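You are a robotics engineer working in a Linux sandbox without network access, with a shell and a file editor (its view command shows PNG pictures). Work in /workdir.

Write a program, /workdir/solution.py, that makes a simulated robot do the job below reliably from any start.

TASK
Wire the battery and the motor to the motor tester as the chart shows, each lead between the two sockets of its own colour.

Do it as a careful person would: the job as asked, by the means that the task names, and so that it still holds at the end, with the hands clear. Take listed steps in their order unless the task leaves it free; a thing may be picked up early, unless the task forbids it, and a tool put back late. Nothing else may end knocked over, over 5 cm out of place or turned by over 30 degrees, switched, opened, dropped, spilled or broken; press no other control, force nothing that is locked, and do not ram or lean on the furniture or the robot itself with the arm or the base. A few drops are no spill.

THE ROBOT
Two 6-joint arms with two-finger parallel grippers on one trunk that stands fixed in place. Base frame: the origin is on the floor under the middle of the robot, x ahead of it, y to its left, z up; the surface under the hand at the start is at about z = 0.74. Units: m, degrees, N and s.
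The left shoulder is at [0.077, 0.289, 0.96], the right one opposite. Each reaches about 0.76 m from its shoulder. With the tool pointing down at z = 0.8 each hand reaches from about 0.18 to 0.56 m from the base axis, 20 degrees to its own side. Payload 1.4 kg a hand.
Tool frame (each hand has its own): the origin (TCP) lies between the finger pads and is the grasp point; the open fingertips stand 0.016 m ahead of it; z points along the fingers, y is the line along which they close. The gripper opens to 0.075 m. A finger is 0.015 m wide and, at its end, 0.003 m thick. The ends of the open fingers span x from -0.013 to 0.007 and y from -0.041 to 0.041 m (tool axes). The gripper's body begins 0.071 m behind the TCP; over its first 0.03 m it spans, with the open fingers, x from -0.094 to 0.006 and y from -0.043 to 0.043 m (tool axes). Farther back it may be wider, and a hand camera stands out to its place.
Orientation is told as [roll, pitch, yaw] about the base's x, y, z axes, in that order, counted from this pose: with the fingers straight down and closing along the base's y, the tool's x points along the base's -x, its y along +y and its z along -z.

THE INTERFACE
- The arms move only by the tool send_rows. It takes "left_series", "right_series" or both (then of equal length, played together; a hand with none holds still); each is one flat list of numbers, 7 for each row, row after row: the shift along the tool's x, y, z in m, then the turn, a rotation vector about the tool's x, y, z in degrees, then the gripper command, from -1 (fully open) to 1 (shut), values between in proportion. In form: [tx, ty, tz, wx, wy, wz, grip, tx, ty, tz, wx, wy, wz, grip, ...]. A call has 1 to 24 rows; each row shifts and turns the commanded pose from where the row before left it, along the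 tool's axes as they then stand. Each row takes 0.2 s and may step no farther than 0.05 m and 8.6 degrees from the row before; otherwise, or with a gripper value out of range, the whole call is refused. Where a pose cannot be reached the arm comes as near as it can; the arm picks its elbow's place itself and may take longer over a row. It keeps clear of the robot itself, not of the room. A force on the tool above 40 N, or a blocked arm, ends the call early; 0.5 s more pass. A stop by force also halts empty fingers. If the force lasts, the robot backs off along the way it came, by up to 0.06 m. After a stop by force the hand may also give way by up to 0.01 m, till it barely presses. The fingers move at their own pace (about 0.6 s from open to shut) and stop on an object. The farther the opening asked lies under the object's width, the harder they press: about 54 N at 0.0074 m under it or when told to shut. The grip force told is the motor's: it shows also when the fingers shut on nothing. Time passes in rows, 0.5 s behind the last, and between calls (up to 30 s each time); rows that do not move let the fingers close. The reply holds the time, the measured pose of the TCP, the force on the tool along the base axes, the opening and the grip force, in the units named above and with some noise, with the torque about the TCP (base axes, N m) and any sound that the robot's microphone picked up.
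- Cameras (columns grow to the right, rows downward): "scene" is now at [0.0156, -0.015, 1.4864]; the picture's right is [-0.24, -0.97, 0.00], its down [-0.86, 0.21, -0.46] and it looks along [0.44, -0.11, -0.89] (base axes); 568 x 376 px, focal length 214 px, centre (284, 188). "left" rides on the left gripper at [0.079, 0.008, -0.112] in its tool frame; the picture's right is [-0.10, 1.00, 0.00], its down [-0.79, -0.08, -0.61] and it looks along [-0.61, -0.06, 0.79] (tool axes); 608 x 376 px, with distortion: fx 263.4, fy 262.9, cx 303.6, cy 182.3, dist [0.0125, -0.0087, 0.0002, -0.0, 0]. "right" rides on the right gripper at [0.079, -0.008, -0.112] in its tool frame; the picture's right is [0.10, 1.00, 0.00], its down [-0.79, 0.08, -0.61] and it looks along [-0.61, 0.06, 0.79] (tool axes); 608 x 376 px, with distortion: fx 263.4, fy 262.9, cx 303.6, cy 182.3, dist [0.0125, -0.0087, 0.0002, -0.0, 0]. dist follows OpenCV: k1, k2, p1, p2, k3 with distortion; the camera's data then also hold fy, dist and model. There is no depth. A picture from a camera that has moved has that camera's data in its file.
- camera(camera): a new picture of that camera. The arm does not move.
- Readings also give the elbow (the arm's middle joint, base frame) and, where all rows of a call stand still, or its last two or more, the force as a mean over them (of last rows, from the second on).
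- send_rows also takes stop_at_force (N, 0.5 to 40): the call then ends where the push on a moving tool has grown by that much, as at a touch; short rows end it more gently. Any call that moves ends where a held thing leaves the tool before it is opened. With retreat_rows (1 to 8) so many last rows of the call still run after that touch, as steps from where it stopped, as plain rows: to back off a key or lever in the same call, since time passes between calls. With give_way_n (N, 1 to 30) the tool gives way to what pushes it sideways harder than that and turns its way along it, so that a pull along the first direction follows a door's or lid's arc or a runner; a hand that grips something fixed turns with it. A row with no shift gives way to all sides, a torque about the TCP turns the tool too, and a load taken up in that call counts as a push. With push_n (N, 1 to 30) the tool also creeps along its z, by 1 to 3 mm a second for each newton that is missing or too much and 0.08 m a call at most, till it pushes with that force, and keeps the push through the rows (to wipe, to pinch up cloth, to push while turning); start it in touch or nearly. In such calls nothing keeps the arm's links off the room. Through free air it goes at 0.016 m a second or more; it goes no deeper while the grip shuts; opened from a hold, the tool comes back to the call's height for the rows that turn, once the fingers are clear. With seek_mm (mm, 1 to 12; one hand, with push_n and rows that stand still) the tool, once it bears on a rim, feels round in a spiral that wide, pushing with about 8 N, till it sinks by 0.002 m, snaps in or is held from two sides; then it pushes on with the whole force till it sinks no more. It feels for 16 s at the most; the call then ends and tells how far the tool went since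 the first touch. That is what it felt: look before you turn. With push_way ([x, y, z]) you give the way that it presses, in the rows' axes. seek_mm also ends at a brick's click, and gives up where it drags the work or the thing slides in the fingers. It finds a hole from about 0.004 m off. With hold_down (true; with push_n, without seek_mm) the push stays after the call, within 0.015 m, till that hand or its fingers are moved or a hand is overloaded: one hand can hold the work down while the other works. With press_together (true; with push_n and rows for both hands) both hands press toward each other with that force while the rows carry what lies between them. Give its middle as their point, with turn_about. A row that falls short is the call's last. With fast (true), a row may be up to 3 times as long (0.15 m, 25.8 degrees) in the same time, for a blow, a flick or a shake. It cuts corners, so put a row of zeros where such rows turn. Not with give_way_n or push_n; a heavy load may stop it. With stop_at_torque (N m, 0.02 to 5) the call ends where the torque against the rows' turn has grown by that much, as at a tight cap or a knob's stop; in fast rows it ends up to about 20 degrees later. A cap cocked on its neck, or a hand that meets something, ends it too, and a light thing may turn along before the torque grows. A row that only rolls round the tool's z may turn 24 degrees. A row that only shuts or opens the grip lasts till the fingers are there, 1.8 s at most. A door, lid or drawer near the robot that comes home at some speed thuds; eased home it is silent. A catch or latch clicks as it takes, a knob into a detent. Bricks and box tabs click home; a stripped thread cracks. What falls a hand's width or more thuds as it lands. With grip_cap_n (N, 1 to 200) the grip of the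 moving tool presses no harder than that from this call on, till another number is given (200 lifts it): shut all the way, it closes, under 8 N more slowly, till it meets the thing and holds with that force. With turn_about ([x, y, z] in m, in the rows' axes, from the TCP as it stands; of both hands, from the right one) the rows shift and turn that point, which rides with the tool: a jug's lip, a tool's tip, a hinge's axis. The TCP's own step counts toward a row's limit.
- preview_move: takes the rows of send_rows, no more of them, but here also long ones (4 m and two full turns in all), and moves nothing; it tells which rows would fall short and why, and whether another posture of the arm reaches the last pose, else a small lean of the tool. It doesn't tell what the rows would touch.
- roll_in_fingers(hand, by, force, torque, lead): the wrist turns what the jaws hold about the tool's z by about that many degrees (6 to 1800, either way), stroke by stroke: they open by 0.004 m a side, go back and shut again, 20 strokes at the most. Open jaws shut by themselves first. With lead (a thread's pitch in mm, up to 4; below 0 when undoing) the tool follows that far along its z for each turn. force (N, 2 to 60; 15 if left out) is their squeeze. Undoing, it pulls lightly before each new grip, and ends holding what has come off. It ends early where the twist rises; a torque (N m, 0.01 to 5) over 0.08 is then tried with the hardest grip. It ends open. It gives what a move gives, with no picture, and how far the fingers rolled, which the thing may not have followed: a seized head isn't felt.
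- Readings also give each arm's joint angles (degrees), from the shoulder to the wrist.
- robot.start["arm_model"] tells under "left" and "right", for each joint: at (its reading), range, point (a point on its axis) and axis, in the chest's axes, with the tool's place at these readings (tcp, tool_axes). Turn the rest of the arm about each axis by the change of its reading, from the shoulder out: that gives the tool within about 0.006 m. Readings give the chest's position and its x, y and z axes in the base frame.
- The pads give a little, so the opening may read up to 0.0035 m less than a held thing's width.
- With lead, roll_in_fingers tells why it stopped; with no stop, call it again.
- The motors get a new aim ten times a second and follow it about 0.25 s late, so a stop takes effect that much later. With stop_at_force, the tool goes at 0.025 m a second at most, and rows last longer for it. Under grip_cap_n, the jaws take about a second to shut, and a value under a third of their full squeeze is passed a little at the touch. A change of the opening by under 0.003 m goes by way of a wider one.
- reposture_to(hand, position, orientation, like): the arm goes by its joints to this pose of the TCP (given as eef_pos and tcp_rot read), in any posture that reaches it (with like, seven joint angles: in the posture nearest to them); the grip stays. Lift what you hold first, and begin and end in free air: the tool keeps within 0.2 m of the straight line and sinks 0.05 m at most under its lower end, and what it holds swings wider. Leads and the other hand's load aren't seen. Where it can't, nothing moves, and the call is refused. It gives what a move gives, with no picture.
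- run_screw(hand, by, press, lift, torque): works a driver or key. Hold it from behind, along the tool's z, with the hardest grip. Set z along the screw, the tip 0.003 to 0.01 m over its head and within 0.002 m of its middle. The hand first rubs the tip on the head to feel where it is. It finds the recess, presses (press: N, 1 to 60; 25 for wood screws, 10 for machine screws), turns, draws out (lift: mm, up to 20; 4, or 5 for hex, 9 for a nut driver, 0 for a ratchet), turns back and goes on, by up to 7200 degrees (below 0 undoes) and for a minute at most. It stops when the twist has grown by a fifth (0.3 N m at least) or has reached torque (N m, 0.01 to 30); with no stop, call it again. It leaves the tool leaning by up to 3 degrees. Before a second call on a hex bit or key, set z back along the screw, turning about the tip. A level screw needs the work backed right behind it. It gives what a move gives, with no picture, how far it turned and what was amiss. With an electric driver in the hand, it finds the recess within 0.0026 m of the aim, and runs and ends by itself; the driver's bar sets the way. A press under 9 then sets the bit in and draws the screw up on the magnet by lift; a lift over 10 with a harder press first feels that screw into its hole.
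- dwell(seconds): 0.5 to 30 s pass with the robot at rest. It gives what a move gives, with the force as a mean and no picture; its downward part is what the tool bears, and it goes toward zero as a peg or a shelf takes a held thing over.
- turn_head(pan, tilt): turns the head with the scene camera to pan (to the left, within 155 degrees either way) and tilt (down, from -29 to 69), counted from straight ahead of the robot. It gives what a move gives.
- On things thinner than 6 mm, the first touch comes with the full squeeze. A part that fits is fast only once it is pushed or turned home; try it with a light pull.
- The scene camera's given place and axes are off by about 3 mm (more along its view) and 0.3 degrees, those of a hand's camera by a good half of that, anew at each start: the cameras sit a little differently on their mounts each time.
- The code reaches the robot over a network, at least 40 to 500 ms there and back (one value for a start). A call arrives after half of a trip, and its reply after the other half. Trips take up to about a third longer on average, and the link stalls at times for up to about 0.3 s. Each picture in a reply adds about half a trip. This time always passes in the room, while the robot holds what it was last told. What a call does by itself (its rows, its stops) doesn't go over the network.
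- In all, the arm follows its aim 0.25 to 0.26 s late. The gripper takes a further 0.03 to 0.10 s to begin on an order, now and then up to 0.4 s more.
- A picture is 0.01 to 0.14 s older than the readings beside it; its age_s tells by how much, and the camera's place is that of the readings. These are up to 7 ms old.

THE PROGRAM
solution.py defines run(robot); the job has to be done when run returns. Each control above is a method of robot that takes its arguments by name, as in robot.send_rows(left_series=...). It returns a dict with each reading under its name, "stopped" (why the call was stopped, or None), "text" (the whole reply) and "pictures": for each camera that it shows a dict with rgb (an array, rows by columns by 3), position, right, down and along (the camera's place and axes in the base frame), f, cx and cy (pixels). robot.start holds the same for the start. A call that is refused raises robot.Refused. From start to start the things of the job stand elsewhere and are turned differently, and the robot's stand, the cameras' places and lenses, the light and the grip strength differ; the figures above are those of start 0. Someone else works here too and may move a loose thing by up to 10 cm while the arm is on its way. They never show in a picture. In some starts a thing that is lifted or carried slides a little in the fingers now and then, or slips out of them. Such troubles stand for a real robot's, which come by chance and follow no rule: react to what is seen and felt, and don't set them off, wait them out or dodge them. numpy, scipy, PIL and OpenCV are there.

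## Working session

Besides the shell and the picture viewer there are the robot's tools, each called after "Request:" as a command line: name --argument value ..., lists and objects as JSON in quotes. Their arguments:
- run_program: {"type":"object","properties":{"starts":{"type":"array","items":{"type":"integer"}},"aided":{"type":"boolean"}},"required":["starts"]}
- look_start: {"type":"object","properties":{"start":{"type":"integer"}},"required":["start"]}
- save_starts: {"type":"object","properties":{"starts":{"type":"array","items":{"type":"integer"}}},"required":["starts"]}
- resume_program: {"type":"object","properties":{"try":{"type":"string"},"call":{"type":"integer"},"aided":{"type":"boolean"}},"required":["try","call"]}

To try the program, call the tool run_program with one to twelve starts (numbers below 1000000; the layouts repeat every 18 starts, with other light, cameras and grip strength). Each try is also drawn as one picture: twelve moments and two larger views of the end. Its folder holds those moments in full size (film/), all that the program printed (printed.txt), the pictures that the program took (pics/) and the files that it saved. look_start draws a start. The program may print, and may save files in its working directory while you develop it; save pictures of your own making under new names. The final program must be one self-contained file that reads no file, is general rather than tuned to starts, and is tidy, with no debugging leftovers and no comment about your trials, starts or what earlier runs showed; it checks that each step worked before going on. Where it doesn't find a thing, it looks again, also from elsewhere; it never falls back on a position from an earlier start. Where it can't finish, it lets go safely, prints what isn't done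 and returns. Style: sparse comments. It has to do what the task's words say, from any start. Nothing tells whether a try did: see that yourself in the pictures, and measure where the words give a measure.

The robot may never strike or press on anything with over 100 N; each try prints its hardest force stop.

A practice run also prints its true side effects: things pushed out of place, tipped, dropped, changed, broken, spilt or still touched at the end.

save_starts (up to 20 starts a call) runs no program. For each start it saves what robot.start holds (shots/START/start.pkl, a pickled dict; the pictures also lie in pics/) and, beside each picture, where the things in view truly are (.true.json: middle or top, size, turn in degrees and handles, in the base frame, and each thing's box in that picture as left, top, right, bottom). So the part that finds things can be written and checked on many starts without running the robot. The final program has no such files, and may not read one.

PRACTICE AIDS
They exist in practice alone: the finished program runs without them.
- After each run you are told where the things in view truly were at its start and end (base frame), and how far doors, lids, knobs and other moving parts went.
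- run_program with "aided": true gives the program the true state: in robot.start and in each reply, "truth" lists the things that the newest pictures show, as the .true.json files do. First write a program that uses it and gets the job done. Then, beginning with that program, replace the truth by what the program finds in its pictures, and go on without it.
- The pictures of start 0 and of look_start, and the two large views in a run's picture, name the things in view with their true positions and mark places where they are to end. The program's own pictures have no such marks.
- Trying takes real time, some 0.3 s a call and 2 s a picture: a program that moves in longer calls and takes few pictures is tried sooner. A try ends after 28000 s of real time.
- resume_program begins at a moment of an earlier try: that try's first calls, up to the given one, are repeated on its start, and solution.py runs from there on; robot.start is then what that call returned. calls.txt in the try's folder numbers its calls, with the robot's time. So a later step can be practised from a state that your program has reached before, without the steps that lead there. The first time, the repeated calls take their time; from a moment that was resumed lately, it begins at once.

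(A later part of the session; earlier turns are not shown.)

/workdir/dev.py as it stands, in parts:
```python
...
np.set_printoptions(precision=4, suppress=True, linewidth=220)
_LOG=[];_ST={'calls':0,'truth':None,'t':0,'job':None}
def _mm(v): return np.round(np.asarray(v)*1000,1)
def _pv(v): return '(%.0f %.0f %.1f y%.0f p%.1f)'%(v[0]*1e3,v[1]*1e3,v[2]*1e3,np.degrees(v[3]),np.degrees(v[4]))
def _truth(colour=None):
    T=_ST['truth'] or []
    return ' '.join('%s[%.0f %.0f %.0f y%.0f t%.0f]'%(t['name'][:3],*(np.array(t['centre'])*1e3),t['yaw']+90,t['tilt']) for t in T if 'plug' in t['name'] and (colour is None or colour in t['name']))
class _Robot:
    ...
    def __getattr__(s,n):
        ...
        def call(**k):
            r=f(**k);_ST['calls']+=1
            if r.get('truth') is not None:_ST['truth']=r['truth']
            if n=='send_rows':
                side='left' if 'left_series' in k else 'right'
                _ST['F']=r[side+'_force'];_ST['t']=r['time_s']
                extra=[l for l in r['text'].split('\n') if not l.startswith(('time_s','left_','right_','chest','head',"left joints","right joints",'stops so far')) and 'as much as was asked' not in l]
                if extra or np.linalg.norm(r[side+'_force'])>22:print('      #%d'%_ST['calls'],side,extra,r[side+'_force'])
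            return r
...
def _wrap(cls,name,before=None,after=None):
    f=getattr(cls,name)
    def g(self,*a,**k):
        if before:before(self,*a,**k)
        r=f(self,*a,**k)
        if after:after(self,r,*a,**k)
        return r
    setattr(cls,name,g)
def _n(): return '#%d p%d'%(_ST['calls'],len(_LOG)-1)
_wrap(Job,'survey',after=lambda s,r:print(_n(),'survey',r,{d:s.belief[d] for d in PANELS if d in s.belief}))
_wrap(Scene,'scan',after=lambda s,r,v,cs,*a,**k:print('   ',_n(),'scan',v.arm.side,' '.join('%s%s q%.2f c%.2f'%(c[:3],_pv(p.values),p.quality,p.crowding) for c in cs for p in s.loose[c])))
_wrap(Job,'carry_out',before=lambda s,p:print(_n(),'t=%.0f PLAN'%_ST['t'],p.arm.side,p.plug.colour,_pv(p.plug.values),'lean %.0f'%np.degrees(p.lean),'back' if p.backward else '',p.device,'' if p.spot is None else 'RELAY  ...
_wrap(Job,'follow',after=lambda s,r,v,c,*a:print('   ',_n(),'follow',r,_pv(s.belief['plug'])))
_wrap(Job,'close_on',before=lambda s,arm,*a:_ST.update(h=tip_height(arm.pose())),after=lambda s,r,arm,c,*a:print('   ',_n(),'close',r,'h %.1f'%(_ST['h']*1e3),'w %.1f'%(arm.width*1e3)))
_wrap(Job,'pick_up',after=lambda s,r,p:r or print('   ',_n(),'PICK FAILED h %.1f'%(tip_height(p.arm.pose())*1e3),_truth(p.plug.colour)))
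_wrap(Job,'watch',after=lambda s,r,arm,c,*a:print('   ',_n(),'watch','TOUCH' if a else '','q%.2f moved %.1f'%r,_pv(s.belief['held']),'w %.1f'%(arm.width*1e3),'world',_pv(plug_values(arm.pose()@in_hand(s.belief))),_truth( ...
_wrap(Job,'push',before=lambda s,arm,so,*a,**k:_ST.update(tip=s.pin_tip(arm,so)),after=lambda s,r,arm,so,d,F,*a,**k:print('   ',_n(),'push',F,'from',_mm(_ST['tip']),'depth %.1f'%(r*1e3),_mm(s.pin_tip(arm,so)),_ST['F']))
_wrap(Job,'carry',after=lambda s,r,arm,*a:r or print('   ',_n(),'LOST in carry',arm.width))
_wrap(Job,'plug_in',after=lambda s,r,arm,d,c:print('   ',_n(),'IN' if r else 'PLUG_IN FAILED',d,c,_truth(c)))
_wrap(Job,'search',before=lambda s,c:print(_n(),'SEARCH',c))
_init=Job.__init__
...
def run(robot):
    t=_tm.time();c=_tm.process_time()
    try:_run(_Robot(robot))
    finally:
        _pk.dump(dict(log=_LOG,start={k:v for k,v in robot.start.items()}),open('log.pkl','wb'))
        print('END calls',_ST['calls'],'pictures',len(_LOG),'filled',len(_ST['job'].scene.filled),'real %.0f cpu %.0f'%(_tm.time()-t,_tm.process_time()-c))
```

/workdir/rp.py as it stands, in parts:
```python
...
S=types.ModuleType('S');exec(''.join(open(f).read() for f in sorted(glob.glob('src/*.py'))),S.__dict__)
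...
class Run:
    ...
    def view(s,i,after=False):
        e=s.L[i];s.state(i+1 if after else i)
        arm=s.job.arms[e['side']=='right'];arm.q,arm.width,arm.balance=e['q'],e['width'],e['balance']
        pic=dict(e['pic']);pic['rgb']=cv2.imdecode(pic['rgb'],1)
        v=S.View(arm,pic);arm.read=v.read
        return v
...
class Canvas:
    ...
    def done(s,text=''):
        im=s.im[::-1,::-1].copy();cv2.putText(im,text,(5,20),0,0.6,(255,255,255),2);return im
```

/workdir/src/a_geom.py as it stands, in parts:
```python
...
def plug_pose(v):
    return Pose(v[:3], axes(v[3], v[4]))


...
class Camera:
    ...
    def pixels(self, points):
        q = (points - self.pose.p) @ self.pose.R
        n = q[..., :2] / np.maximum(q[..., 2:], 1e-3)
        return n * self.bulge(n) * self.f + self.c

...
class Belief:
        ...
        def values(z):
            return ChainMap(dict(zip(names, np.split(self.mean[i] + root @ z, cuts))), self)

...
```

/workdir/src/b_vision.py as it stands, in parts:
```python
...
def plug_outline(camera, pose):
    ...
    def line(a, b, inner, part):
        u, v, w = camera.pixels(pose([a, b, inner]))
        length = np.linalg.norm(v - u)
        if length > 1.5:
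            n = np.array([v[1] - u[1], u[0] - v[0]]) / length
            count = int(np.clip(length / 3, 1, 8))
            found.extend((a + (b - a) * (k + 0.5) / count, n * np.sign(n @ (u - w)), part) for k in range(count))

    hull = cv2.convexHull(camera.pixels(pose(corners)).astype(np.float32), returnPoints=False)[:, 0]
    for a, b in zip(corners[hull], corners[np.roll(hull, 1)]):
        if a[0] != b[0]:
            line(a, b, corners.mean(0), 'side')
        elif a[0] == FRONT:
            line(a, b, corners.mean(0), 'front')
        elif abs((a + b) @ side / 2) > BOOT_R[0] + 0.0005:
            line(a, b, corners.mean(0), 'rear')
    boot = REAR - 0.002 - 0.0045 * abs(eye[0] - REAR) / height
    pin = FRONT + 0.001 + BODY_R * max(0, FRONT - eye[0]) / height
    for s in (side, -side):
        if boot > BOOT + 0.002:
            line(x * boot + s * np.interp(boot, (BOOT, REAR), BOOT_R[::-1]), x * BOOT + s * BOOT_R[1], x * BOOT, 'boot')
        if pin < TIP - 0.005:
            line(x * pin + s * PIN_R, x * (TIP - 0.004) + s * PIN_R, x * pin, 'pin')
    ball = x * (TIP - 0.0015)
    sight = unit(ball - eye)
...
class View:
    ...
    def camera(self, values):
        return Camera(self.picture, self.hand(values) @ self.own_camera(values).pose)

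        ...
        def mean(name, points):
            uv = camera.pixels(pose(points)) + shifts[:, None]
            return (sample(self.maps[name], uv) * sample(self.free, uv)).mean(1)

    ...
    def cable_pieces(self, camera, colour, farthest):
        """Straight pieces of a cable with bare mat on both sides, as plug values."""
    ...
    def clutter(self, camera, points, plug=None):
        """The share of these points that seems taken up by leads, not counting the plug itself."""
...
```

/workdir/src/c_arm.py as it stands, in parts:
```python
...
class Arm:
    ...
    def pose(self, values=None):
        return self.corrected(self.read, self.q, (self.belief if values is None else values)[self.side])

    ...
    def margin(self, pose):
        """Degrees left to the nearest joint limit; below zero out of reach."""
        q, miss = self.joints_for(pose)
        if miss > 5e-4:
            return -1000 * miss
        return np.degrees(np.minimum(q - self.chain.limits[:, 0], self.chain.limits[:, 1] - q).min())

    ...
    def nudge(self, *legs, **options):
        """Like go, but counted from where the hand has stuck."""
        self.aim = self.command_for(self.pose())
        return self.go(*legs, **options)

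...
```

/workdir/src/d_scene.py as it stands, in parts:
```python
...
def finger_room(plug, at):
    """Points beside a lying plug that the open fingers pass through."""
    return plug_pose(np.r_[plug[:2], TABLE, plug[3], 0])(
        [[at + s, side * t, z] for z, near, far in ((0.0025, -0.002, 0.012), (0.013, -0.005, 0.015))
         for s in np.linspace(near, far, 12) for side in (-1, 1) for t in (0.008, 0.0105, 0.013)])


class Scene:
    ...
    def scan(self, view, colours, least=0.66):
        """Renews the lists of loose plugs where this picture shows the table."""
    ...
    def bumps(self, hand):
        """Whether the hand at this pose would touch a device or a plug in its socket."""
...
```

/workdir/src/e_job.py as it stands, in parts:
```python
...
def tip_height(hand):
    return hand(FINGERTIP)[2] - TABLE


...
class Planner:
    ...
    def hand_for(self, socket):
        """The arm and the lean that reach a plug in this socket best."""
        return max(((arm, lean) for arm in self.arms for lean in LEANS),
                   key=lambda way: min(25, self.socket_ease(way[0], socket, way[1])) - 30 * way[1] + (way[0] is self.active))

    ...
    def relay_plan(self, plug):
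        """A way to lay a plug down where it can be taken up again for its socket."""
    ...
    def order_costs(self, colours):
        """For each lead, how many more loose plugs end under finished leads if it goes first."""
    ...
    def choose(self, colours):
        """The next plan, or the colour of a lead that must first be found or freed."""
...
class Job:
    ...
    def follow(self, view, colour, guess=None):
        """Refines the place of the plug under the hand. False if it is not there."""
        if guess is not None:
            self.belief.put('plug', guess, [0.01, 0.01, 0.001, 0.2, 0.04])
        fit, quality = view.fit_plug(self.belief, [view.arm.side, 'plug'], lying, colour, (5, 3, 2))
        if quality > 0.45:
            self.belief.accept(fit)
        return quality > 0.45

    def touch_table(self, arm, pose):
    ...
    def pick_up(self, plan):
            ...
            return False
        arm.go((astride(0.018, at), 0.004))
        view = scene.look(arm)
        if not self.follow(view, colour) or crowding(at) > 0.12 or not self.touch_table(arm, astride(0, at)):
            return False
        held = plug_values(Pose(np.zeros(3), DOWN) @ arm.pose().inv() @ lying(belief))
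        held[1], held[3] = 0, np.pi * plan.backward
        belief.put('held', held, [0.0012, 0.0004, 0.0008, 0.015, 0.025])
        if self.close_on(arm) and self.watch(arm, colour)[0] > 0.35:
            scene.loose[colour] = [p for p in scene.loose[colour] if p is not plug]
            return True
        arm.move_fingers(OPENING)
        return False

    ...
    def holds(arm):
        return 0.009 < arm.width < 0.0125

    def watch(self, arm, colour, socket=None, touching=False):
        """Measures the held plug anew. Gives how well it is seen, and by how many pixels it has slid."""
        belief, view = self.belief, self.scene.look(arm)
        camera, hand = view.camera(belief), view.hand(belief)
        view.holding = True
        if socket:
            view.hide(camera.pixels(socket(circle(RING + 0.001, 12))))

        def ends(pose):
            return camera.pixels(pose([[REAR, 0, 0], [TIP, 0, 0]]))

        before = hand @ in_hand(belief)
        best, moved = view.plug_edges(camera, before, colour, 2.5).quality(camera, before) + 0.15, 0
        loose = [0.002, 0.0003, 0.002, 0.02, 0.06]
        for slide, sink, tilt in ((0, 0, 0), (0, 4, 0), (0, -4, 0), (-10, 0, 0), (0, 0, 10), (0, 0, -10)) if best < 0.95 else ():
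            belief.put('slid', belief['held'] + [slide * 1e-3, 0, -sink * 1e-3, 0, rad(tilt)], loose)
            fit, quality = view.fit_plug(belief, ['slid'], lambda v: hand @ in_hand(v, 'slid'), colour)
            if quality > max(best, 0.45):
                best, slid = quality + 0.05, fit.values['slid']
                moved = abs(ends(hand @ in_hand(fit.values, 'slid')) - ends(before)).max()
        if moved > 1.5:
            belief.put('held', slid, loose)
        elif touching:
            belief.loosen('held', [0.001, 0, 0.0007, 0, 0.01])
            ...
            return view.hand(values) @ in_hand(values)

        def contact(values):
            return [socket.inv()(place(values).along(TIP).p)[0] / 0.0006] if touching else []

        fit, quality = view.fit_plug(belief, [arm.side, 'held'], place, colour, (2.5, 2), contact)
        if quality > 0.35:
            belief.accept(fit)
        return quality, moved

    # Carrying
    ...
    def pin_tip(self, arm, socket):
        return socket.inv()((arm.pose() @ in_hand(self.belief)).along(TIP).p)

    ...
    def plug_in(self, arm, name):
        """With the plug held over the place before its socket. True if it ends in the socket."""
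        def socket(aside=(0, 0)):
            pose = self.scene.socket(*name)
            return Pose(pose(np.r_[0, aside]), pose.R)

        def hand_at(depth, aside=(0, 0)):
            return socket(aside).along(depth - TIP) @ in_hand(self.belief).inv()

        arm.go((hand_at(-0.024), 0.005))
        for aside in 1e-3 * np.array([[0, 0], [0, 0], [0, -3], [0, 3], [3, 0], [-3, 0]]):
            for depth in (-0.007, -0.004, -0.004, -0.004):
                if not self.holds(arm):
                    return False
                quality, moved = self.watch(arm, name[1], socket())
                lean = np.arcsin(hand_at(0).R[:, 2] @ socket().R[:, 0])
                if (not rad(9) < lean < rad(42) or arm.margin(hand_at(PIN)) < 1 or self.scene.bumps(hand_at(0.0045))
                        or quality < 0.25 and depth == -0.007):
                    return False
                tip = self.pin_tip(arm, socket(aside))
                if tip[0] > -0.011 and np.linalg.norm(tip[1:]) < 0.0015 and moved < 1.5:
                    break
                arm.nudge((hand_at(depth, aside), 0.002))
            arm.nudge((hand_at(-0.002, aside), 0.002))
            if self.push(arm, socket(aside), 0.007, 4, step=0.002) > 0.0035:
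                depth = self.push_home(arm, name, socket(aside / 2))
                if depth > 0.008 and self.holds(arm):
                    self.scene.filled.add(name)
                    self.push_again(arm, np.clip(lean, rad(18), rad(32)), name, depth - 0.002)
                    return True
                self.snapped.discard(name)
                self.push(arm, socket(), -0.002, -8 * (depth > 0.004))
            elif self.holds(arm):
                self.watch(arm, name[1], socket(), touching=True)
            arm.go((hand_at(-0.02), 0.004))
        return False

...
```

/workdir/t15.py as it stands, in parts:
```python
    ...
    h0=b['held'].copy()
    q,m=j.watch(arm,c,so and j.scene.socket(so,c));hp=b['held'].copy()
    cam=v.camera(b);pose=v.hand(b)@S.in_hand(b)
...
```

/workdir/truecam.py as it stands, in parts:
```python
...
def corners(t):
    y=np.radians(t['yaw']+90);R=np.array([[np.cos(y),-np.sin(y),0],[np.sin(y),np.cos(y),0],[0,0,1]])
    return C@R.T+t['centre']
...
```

View /workdir/v/m.png

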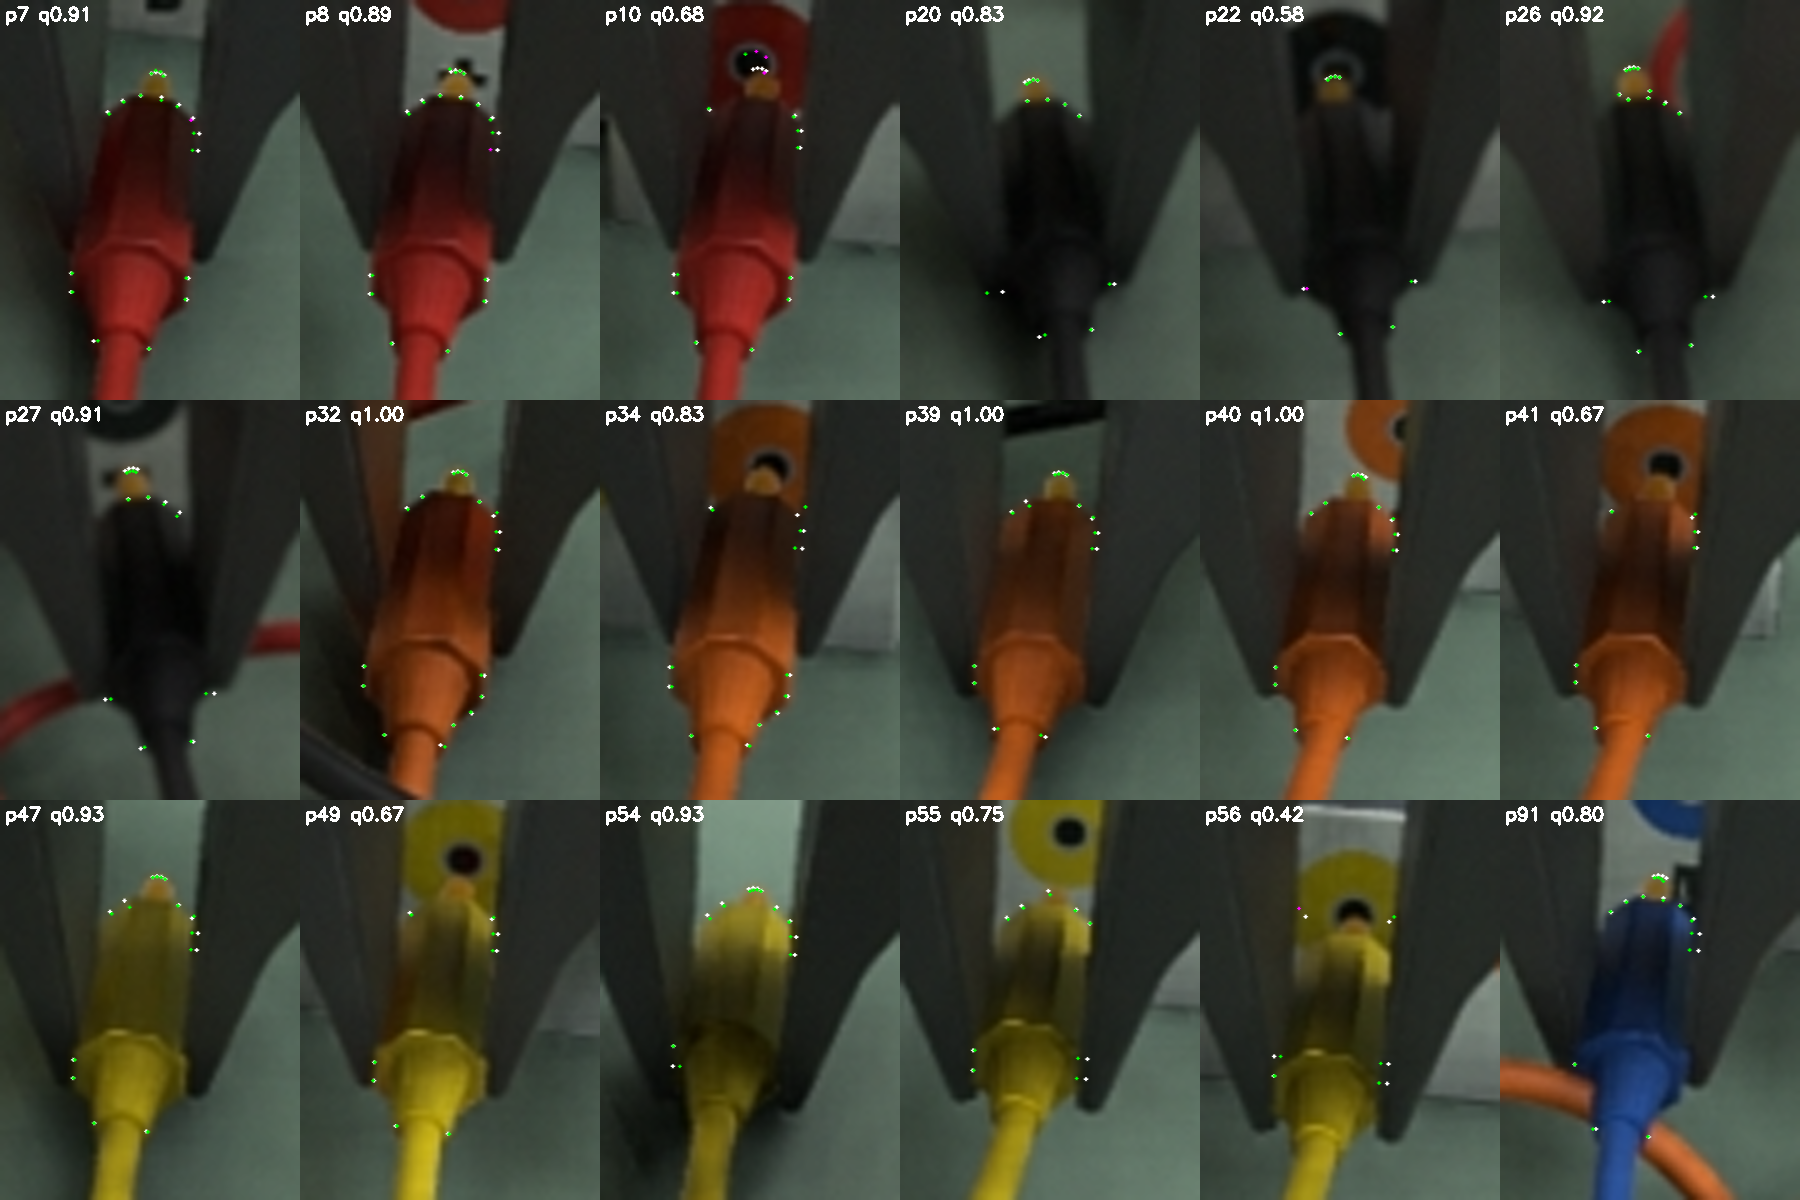

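```bash
cd /workdir && python - <<'EOF'
def sub(path,a,b,n=1):
    s=open(path).read();assert s.count(a)>=1,(path,a);open(path,'w').write(s.replace(a,b) if n==0 else s.replace(a,b,n))
B,E='src/b_vision.py','src/e_job.py'
sub(B,'''        elif a[0] == FRONT:
            line(a, b, corners.mean(0), 'front')
        elif abs((a + b) @ side / 2) > BOOT_R[0] + 0.0005:
            line(a, b, corners.mean(0), 'rear')
''','''        else:
            line(a, b, corners.mean(0), 'front' if a[0] == FRONT else 'rear')
    found = [f for f in found if f[2] != 'rear' or abs(f[0] @ side) > BOOT_R[0] + (0.0005 if eye[0] > -0.06 else -0.0002)]
''')
sub(E,'''        """Measures the held plug anew. Gives how well it is seen, and by how many pixels it has slid."""''',
'''        """Measures the held plug anew and tells how well it fits. Before a socket's ring, only small shifts show."""''')
sub(E,'''(0, 0, -10)) if best < 0.95 else ():
            belief.put''','''(0, 0, -10)):
            if socket or best > 0.95:
                break
            belief.put''')
sub(E,"        return quality, moved\n","        return quality\n")
sub(E,"self.watch(arm, colour)[0] > 0.35","self.watch(arm, colour) > 0.35")
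s=open(E).read()
i,j=s.index("        arm.go((hand_at(-0.024), 0.005))"),s.index("            arm.nudge((hand_at(-0.002, aside), 0.002))")
s=s[:i]+'''        for aside in 1e-3 * np.array([[0, 0], [0, 0], [0, -3], [0, 3], [3, 0], [-3, 0]]):
            arm.go((hand_at(-0.018), 0.005), (hand_at(-0.028, (0, -0.004)), 0.005)) if self.pin_tip(
                arm, socket())[0] > -0.015 else arm.go((hand_at(-0.028, (0, -0.004)), 0.005))
            if not self.holds(arm) or self.watch(arm, name[1]) < 0.35:
                return False
            lean = np.arcsin(hand_at(0).R[:, 2] @ socket().R[:, 0])
            if not rad(9) < lean < rad(42) or arm.margin(hand_at(PIN)) < 1 or self.scene.bumps(hand_at(0.0045)):
                return False
            for depth in (-0.007, -0.004, -0.004):
                arm.nudge((hand_at(depth, aside), 0.003))
                self.watch(arm, name[1], socket())
                if np.linalg.norm(self.pin_tip(arm, socket(aside))[1:]) < 0.0015:
                    break
'''+s[j:]
s=s.replace('''            arm.go((hand_at(-0.018), 0.005), (hand_at(-0.028, (0, -0.004)), 0.005)) if self.pin_tip(
                arm, socket())[0] > -0.015 else arm.go((hand_at(-0.028, (0, -0.004)), 0.005))
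''','''            arm.go((hand_at(-0.028, (0, -0.004)), 0.005))
''')
s=s.replace("            arm.go((hand_at(-0.02), 0.004))\n        return False","            arm.go((hand_at(-0.014), 0.004))\n        return False")
open(E,'w').write(s)
d=open('dev.py').read()
d=d.replace("""                if extra or""","""                _TXT.append((_ST['calls'],k,r['text']))
                if extra or""").replace("_LOG=[];","_LOG=[];_TXT=[];").replace("dict(log=_LOG,","dict(log=_LOG,txt=_TXT,")
d=d.replace("""'TOUCH' if a else '','q%.2f moved %.1f'%r,""","""'TOUCH' if k else 'near' if a else 'far','q%.2f'%r,""").replace("after=lambda s,r,arm,c,*a:print('   ',_n(),'watch'","after=lambda s,r,arm,c,*a,**k:print('   ',_n(),'watch'")
d=d.replace("after=lambda s,r,arm,c,*a:print('   ',_n(),'close'","after=lambda s,r,arm:print('   ',_n(),'close'")
d=d.replace("""after=lambda s,r,arm,d,c:print('   ',_n(),'IN' if r else 'PLUG_IN FAILED',d,c,_truth(c)))""","""after=lambda s,r,arm,n:print('   ',_n(),('IN' if n in s.snapped else 'IN WITHOUT SNAP') if r else 'PLUG_IN FAILED',n,_truth(n[1])))""")
d=d.replace("""_wrap(Job,'search',before=lambda s,c:print(_n(),'SEARCH',c))""","""_wrap(Job,'recover',before=lambda s,c:print(_n(),'t=%.0f RECOVER'%_ST['t'],c,_truth(c)))
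_wrap(Job,'tug',before=lambda s,v,c:print(_n(),'TUG',c,_truth(c)),after=lambda s,r,v,c:print(_n(),'tug done',c,_truth(c)))
_wrap(Job,'draw_out',before=lambda s,n:print(_n(),'DRAW_OUT',n,_truth(n[1])),after=lambda s,r,n:print(_n(),'draw done',_truth(n[1])))
_wrap(Job,'inspect',before=lambda s,n:print(_n(),'t=%.0f INSPECT'%_ST['t'],len(n)))
_wrap(Scene,'depth_seen',after=lambda s,r,v,d,c:r is None or print('   ',_n(),'depth',d,c,'%.1f'%(r*1e3)))
_wrap(Job,'touch_table',after=lambda s,r,arm,p:r or print('   ',_n(),'TOUCH HIGH %.1f'%(tip_height(arm.pose())*1e3)))
_wrap(View,'sight_fingers',after=lambda s,r:print('   ',_n(),'fingers',r,_mm(s.arm.belief[s.arm.side][12:])))
_wrap(Arm,'move_fingers',after=lambda s,r,w:0<w<0.01 and print('   ',_n(),'soft w %.1f'%(s.width*1e3)))""")
d=d.replace("_wrap(Scene,'scan',after=lambda s,r,v,cs,*a,**k:print('   ',_n(),'scan',v.arm.side,' '.join('%s%s q%.2f c%.2f'%(c[:3],_pv(p.values),p.quality,p.crowding)","_wrap(Scene,'scan',after=lambda s,r,v,cs,*a,**k:print('   ',_n(),'scan',v.arm.side,' '.join('%s(%.0f %.0f y%.0f q%.2f c%.2f)'%(c[:3],p.values[0]*1e3,p.values[1]*1e3,np.degrees(p.values[3]),p.quality,p.crowding)")
d=d.replace("""    finally:
        _pk.dump""","""    finally:
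        import sys as _sy
        _pk.dump""")
d=d.replace("_ST={","import builtins as _bi\n_ST={") if False else d
# printing goes to a file; the reply stays short
d=d.replace("def _mm(v)","_OUT=open('trace.txt','w')\nimport builtins as _bi\ndef print(*a):\n    _bi.print(*a,file=_OUT,flush=True)\n    if str(a[0]).startswith(('END','Not ','Stopped')):_bi.print(*a)\ndef _mm(v)")
open('dev.py','w').write(d)
EOF
sed -i "s/q,m=j.watch(arm,c,so and j.scene.socket(so,c))/m=0;q=j.watch(arm,c,so and i not in (8,27,40,55,91) and j.scene.socket(so,c))/" t15.py; python t15.py
cat > t16.py <<'EOF'
from rp import *
import time
R=Run('011');j=R.job
for i in (1,3):
    v=R.view(i,True);j.scene.scan(v,S.COLOURS);j.planner.overviews.append(v)
    print([(c[:3],np.round(p.values[:2]*1e3),round(p.quality,2),round(p.crowding,2)) for c in S.COLOURS for p in j.scene.loose[c]])
j.planner.active=j.arms[1]
print(j.planner.order_costs(S.COLOURS));t=time.time();p=j.planner.choose(S.COLOURS);print(p.plug,p.device,p.arm.side,time.time()-t)
t=time.time();print(j.planner.relay_plan(p.plug),time.time()-t)
print(j.planner.hand_for(('motor','blue')))
for i,c in ((4,'red'),(12,'red'),(18,'black'),(24,'black'),(29,'orange'),(37,'orange'),(45,'yellow'),(52,'yellow'),(57,'blue'),(82,'orange'),(88,'blue')):
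    v=R.view(i,True);b=j.belief
    print(i,[round(v.clutter(v.camera(b),S.finger_room(b['plug'],at),b['plug']),2) for at in S.LANDINGS],end=' ')
    v=R.view(i+1,True)
    print([round(v.clutter(v.camera(b),S.finger_room(b['plug'],at),b['plug']),2) for at in S.LANDINGS])
v=R.view(3,True);cam=v.camera(j.belief);C=Canvas(v,None,2)
for c in S.COLOURS:
    for p in v.cable_pieces(cam,c,0.44): C.line(cam.pixels(S.plug_pose(p)([[-0.005,0,0],[0.005,0,0]])))
cv2.imwrite('v/m2.png',C.done())
EOF
python t16.py
```

```text
7 red q0.93 m0.0 [  6.2535   0.     -14.4348   0.      22.2228] [  6.6048  -0.003  -14.4604   0.6465  22.1454] err [-7.9 -0.  -0.4] 1.1
8 red q0.89 m0.0 [  6.6048  -0.003  -14.4604   0.6465  22.1454] [  6.4475   0.1504 -14.5716   0.443   21.5246] err [-8.5 -1.8 -0.6] 0.7
10 red q0.69 m0.0 [  6.4475   0.1504 -14.5716   0.443   21.5246] [  6.7885   0.2758 -14.5117   0.7551  21.3529] err [-8.6 -1.9 -1.1] 0.3
20 black q0.86 m0.0 [ 11.1374   0.     -18.6489   0.      21.213 ] [ 10.9974   0.1085 -18.8152  -0.4503  21.8984] err [-9.7 -4.5 -0.7] 1.0
22 black q0.70 m0.0 [ 10.9974   0.1085 -18.8152  -0.4503  21.8984] [ 11.6548   0.1213 -18.6848  -0.6376  22.2197] err [-10.5  -2.1   0.3] 1.3
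26 black q0.99 m0.0 [ 11.1456   0.     -19.5209   0.      20.4876] [ 13.2156   0.2316 -20.323   -0.5436  17.2797] err [-9.   0.9 -1.2] -1.0
27 black q0.98 m0.0 [ 13.2156   0.2316 -20.323   -0.5436  17.2797] [ 13.3865   0.2495 -20.4593  -0.2072  17.9246] err [-8.4 -1.5 -1.2] -0.2
32 orange q1.00 m0.0 [  3.6471   0.     -13.0078   0.      23.6002] [  4.5984   0.5199 -11.7236  -0.7989  23.0892] err [-9.1 -1.3 -0.1] 1.3
34 orange q0.83 m0.0 [  4.5984   0.5199 -11.7236  -0.7989  23.0892] [  4.696    0.4273 -11.8086  -0.3463  22.7974] err [-10.6  -1.3  -0. ] 1.7
39 orange q0.93 m0.0 [ 12.3418   0.     -16.3159   0.      20.1704] [ 14.7094  -0.1053 -15.8138  -0.3783  19.3098] err [-12.1  -1.   -0.3] 0.4
40 orange q1.00 m0.0 [ 14.7094  -0.1053 -15.8138  -0.3783  19.3098] [ 14.4133   0.1609 -15.9353   0.012   19.8641] err [-13.   -2.3  -0.7] 0.6
41 orange q0.83 m0.0 [ 14.4133   0.1609 -15.9353   0.012   19.8641] [ 14.5723   0.3247 -15.8417  -0.022   19.6251] err [-12.2  -2.7  -0.4] 0.4
47 yellow q0.93 m0.0 [ 12.4271   0.     -16.1302   0.      22.1246] [ 13.0174   0.1984 -15.8767  -0.2246  21.3786] err [-13.1  -1.3  -0. ] 1.0
49 yellow q0.75 m0.0 [ 13.0174   0.1984 -15.8767  -0.2246  21.3786] [ 12.9481   0.2893 -15.8723   0.0759  21.1865] err [-11.6  -3.1  -0.3] 0.5
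54 yellow q1.00 m0.0 [ 13.0629   0.     -15.8392   0.      24.1827] [ 14.5336   0.3104 -14.7592  -0.0136  26.4797] err [-13.2  -3.6   0. ] 2.6
55 yellow q0.69 m0.0 [ 14.5336   0.3104 -14.7592  -0.0136  26.4797] [ 13.8206   0.3261 -14.8842   0.2446  25.6605] err [-13.2  -2.6   0.4] 2.1
56 yellow q0.42 m0.0 [ 13.8206   0.3261 -14.8842   0.2446  25.6605] [ 13.8768   0.3458 -14.8444  -0.0119  25.1767] err [-13.8  -2.6  -0.1] 1.7
91 blue q0.81 m0.0 [ 11.2854  -0.0952 -15.8795  -0.2968  20.7702] [ 11.4058   0.0976 -15.7151  -0.1146  21.2382] err [-14.8  -2.3  -0.5] 0.4
[('red', array([431., -31.]), np.float32(0.89), np.float64(0.09)), ('red', array([435., -80.]), np.float32(0.86), np.float64(0.1)), ('bla', array([426., 237.]), np.float32(0.94), np.float64(0.0)), ('bla', array([427., 190.]), np.float32(0.93), np.float64(0.0)), ('blu', array([ 374., -167.]), np.float32(0.94), np.float64(0.0)), ('blu', array([ 382., -120.]), np.float32(0.87), np.float64(0.04)), ('ora', array([400.,  60.]), np.float32(0.98), np.float64(0.01)), ('ora', array([377.,  18.]), np.float32(0.96), np.float64(0.04))]
[('red', array([437., -76.]), np.float32(0.96), np.float64(0.0)), ('red', array([433., -28.]), np.float32(0.95), np.float64(0.0)), ('bla', array([428., 195.]), np.float32(0.89), np.float64(0.0)), ('bla', array([427., 242.]), np.float32(0.67), np.float64(0.01)), ('blu', array([ 376., -163.]), np.float32(0.96), np.float64(0.03)), ('blu', array([ 383., -115.]), np.float32(0.95), np.float64(0.0)), ('yel', array([ 351., -245.]), np.float32(0.98), np.float64(0.0)), ('yel', array([ 375., -287.]), np.float32(0.92), np.float64(0.0)), ('ora', array([401.,  64.]), np.float32(0.99), np.float64(0.02)), ('ora', array([379.,  22.]), np.float32(0.99), np.float64(0.0))]
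{'red': np.float64(0.0), 'black': np.float64(2.2520665401990496), 'blue': np.float64(0.23440692475677505), 'yellow': np.float64(2.2344069247567746), 'orange': np.float64(0.99420916716113)}
Plug(colour='red', values=array([ 0.4331, -0.0279,  0.746 ,  0.0696,  0.0049]), quality=np.float32(0.951043), crowding=np.float64(0.0025641026659908458)) tester right 0.36664772033691406
Plan(cost=np.float64(0.6676011982338588), arm=<S.Arm object at 0x7fb6071dcd70>, plug=Plug(colour='red', values=array([ 0.4331, -0.0279,  0.746 ,  0.0696,  0.0049]), quality=np.float32(0.951043), crowding=np.float64(0.0025641026659908458)), lean=np.float64(0.3490658503988659), backward=False, device=None, spot=array([0.387 , 0.1499, 0.746 , 0.    , 0.    ])) 0.19769954681396484
(<S.Arm object at 0x7fb6071b96d0>, np.float64(0.3490658503988659))
4 [np.float64(0.02), np.float64(0.03), np.float64(0.01), np.float64(0.03), np.float64(0.01)] [np.float64(0.05), np.float64(0.05), np.float64(0.04), np.float64(0.04), np.float64(0.06)]
12 [np.float64(0.04), np.float64(0.11), np.float64(0.0), np.float64(0.17), np.float64(0.0)] [np.float64(0.17), np.float64(0.23), np.float64(0.09), np.float64(0.29), np.float64(0.02)]
18 [np.float64(0.0), np.float64(0.0), np.float64(0.0), np.float64(0.0), np.float64(0.0)] [np.float64(0.0), np.float64(0.0), np.float64(0.0), np.float64(0.0), np.float64(0.0)]
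24 [np.float64(0.03), np.float64(0.0), np.float64(0.06), np.float64(0.0), np.float64(0.06)] [np.float64(0.03), np.float64(0.02), np.float64(0.04), np.float64(0.0), np.float64(0.04)]
29 [np.float64(0.01), np.float64(0.01), np.float64(0.0), np.float64(0.01), np.float64(0.01)] [np.float64(0.0), np.float64(0.0), np.float64(0.01), np.float64(0.0), np.float64(0.01)]
37 [np.float64(0.0), np.float64(0.0), np.float64(0.0), np.float64(0.0), np.float64(0.0)] [np.float64(0.0), np.float64(0.0), np.float64(0.0), np.float64(0.0), np.float64(0.0)]
45 [np.float64(0.0), np.float64(0.0), np.float64(0.01), np.float64(0.0), np.float64(0.01)] [np.float64(0.01), np.float64(0.01), np.float64(0.01), np.float64(0.0), np.float64(0.01)]
52 [np.float64(0.0), np.float64(0.0), np.float64(0.0), np.float64(0.0), np.float64(0.0)] [np.float64(0.0), np.float64(0.0), np.float64(0.0), np.float64(0.0), np.float64(0.0)]
57 [np.float64(0.29), np.float64(0.32), np.float64(0.26), np.float64(0.34), np.float64(0.25)] [np.float64(0.28), np.float64(0.32), np.float64(0.26), np.float64(0.34), np.float64(0.24)]
82 [np.float64(0.04), np.float64(0.02), np.float64(0.05), np.float64(0.01), np.float64(0.05)] [np.float64(0.05), np.float64(0.03), np.float64(0.07), np.float64(0.01), np.float64(0.09)]
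88 [np.float64(0.01), np.float64(0.01), np.float64(0.0), np.float64(0.01), np.float64(0.02)] [np.float64(0.0), np.float64(0.0), np.float64(0.01), np.float64(0.0), np.float64(0.01)]
```

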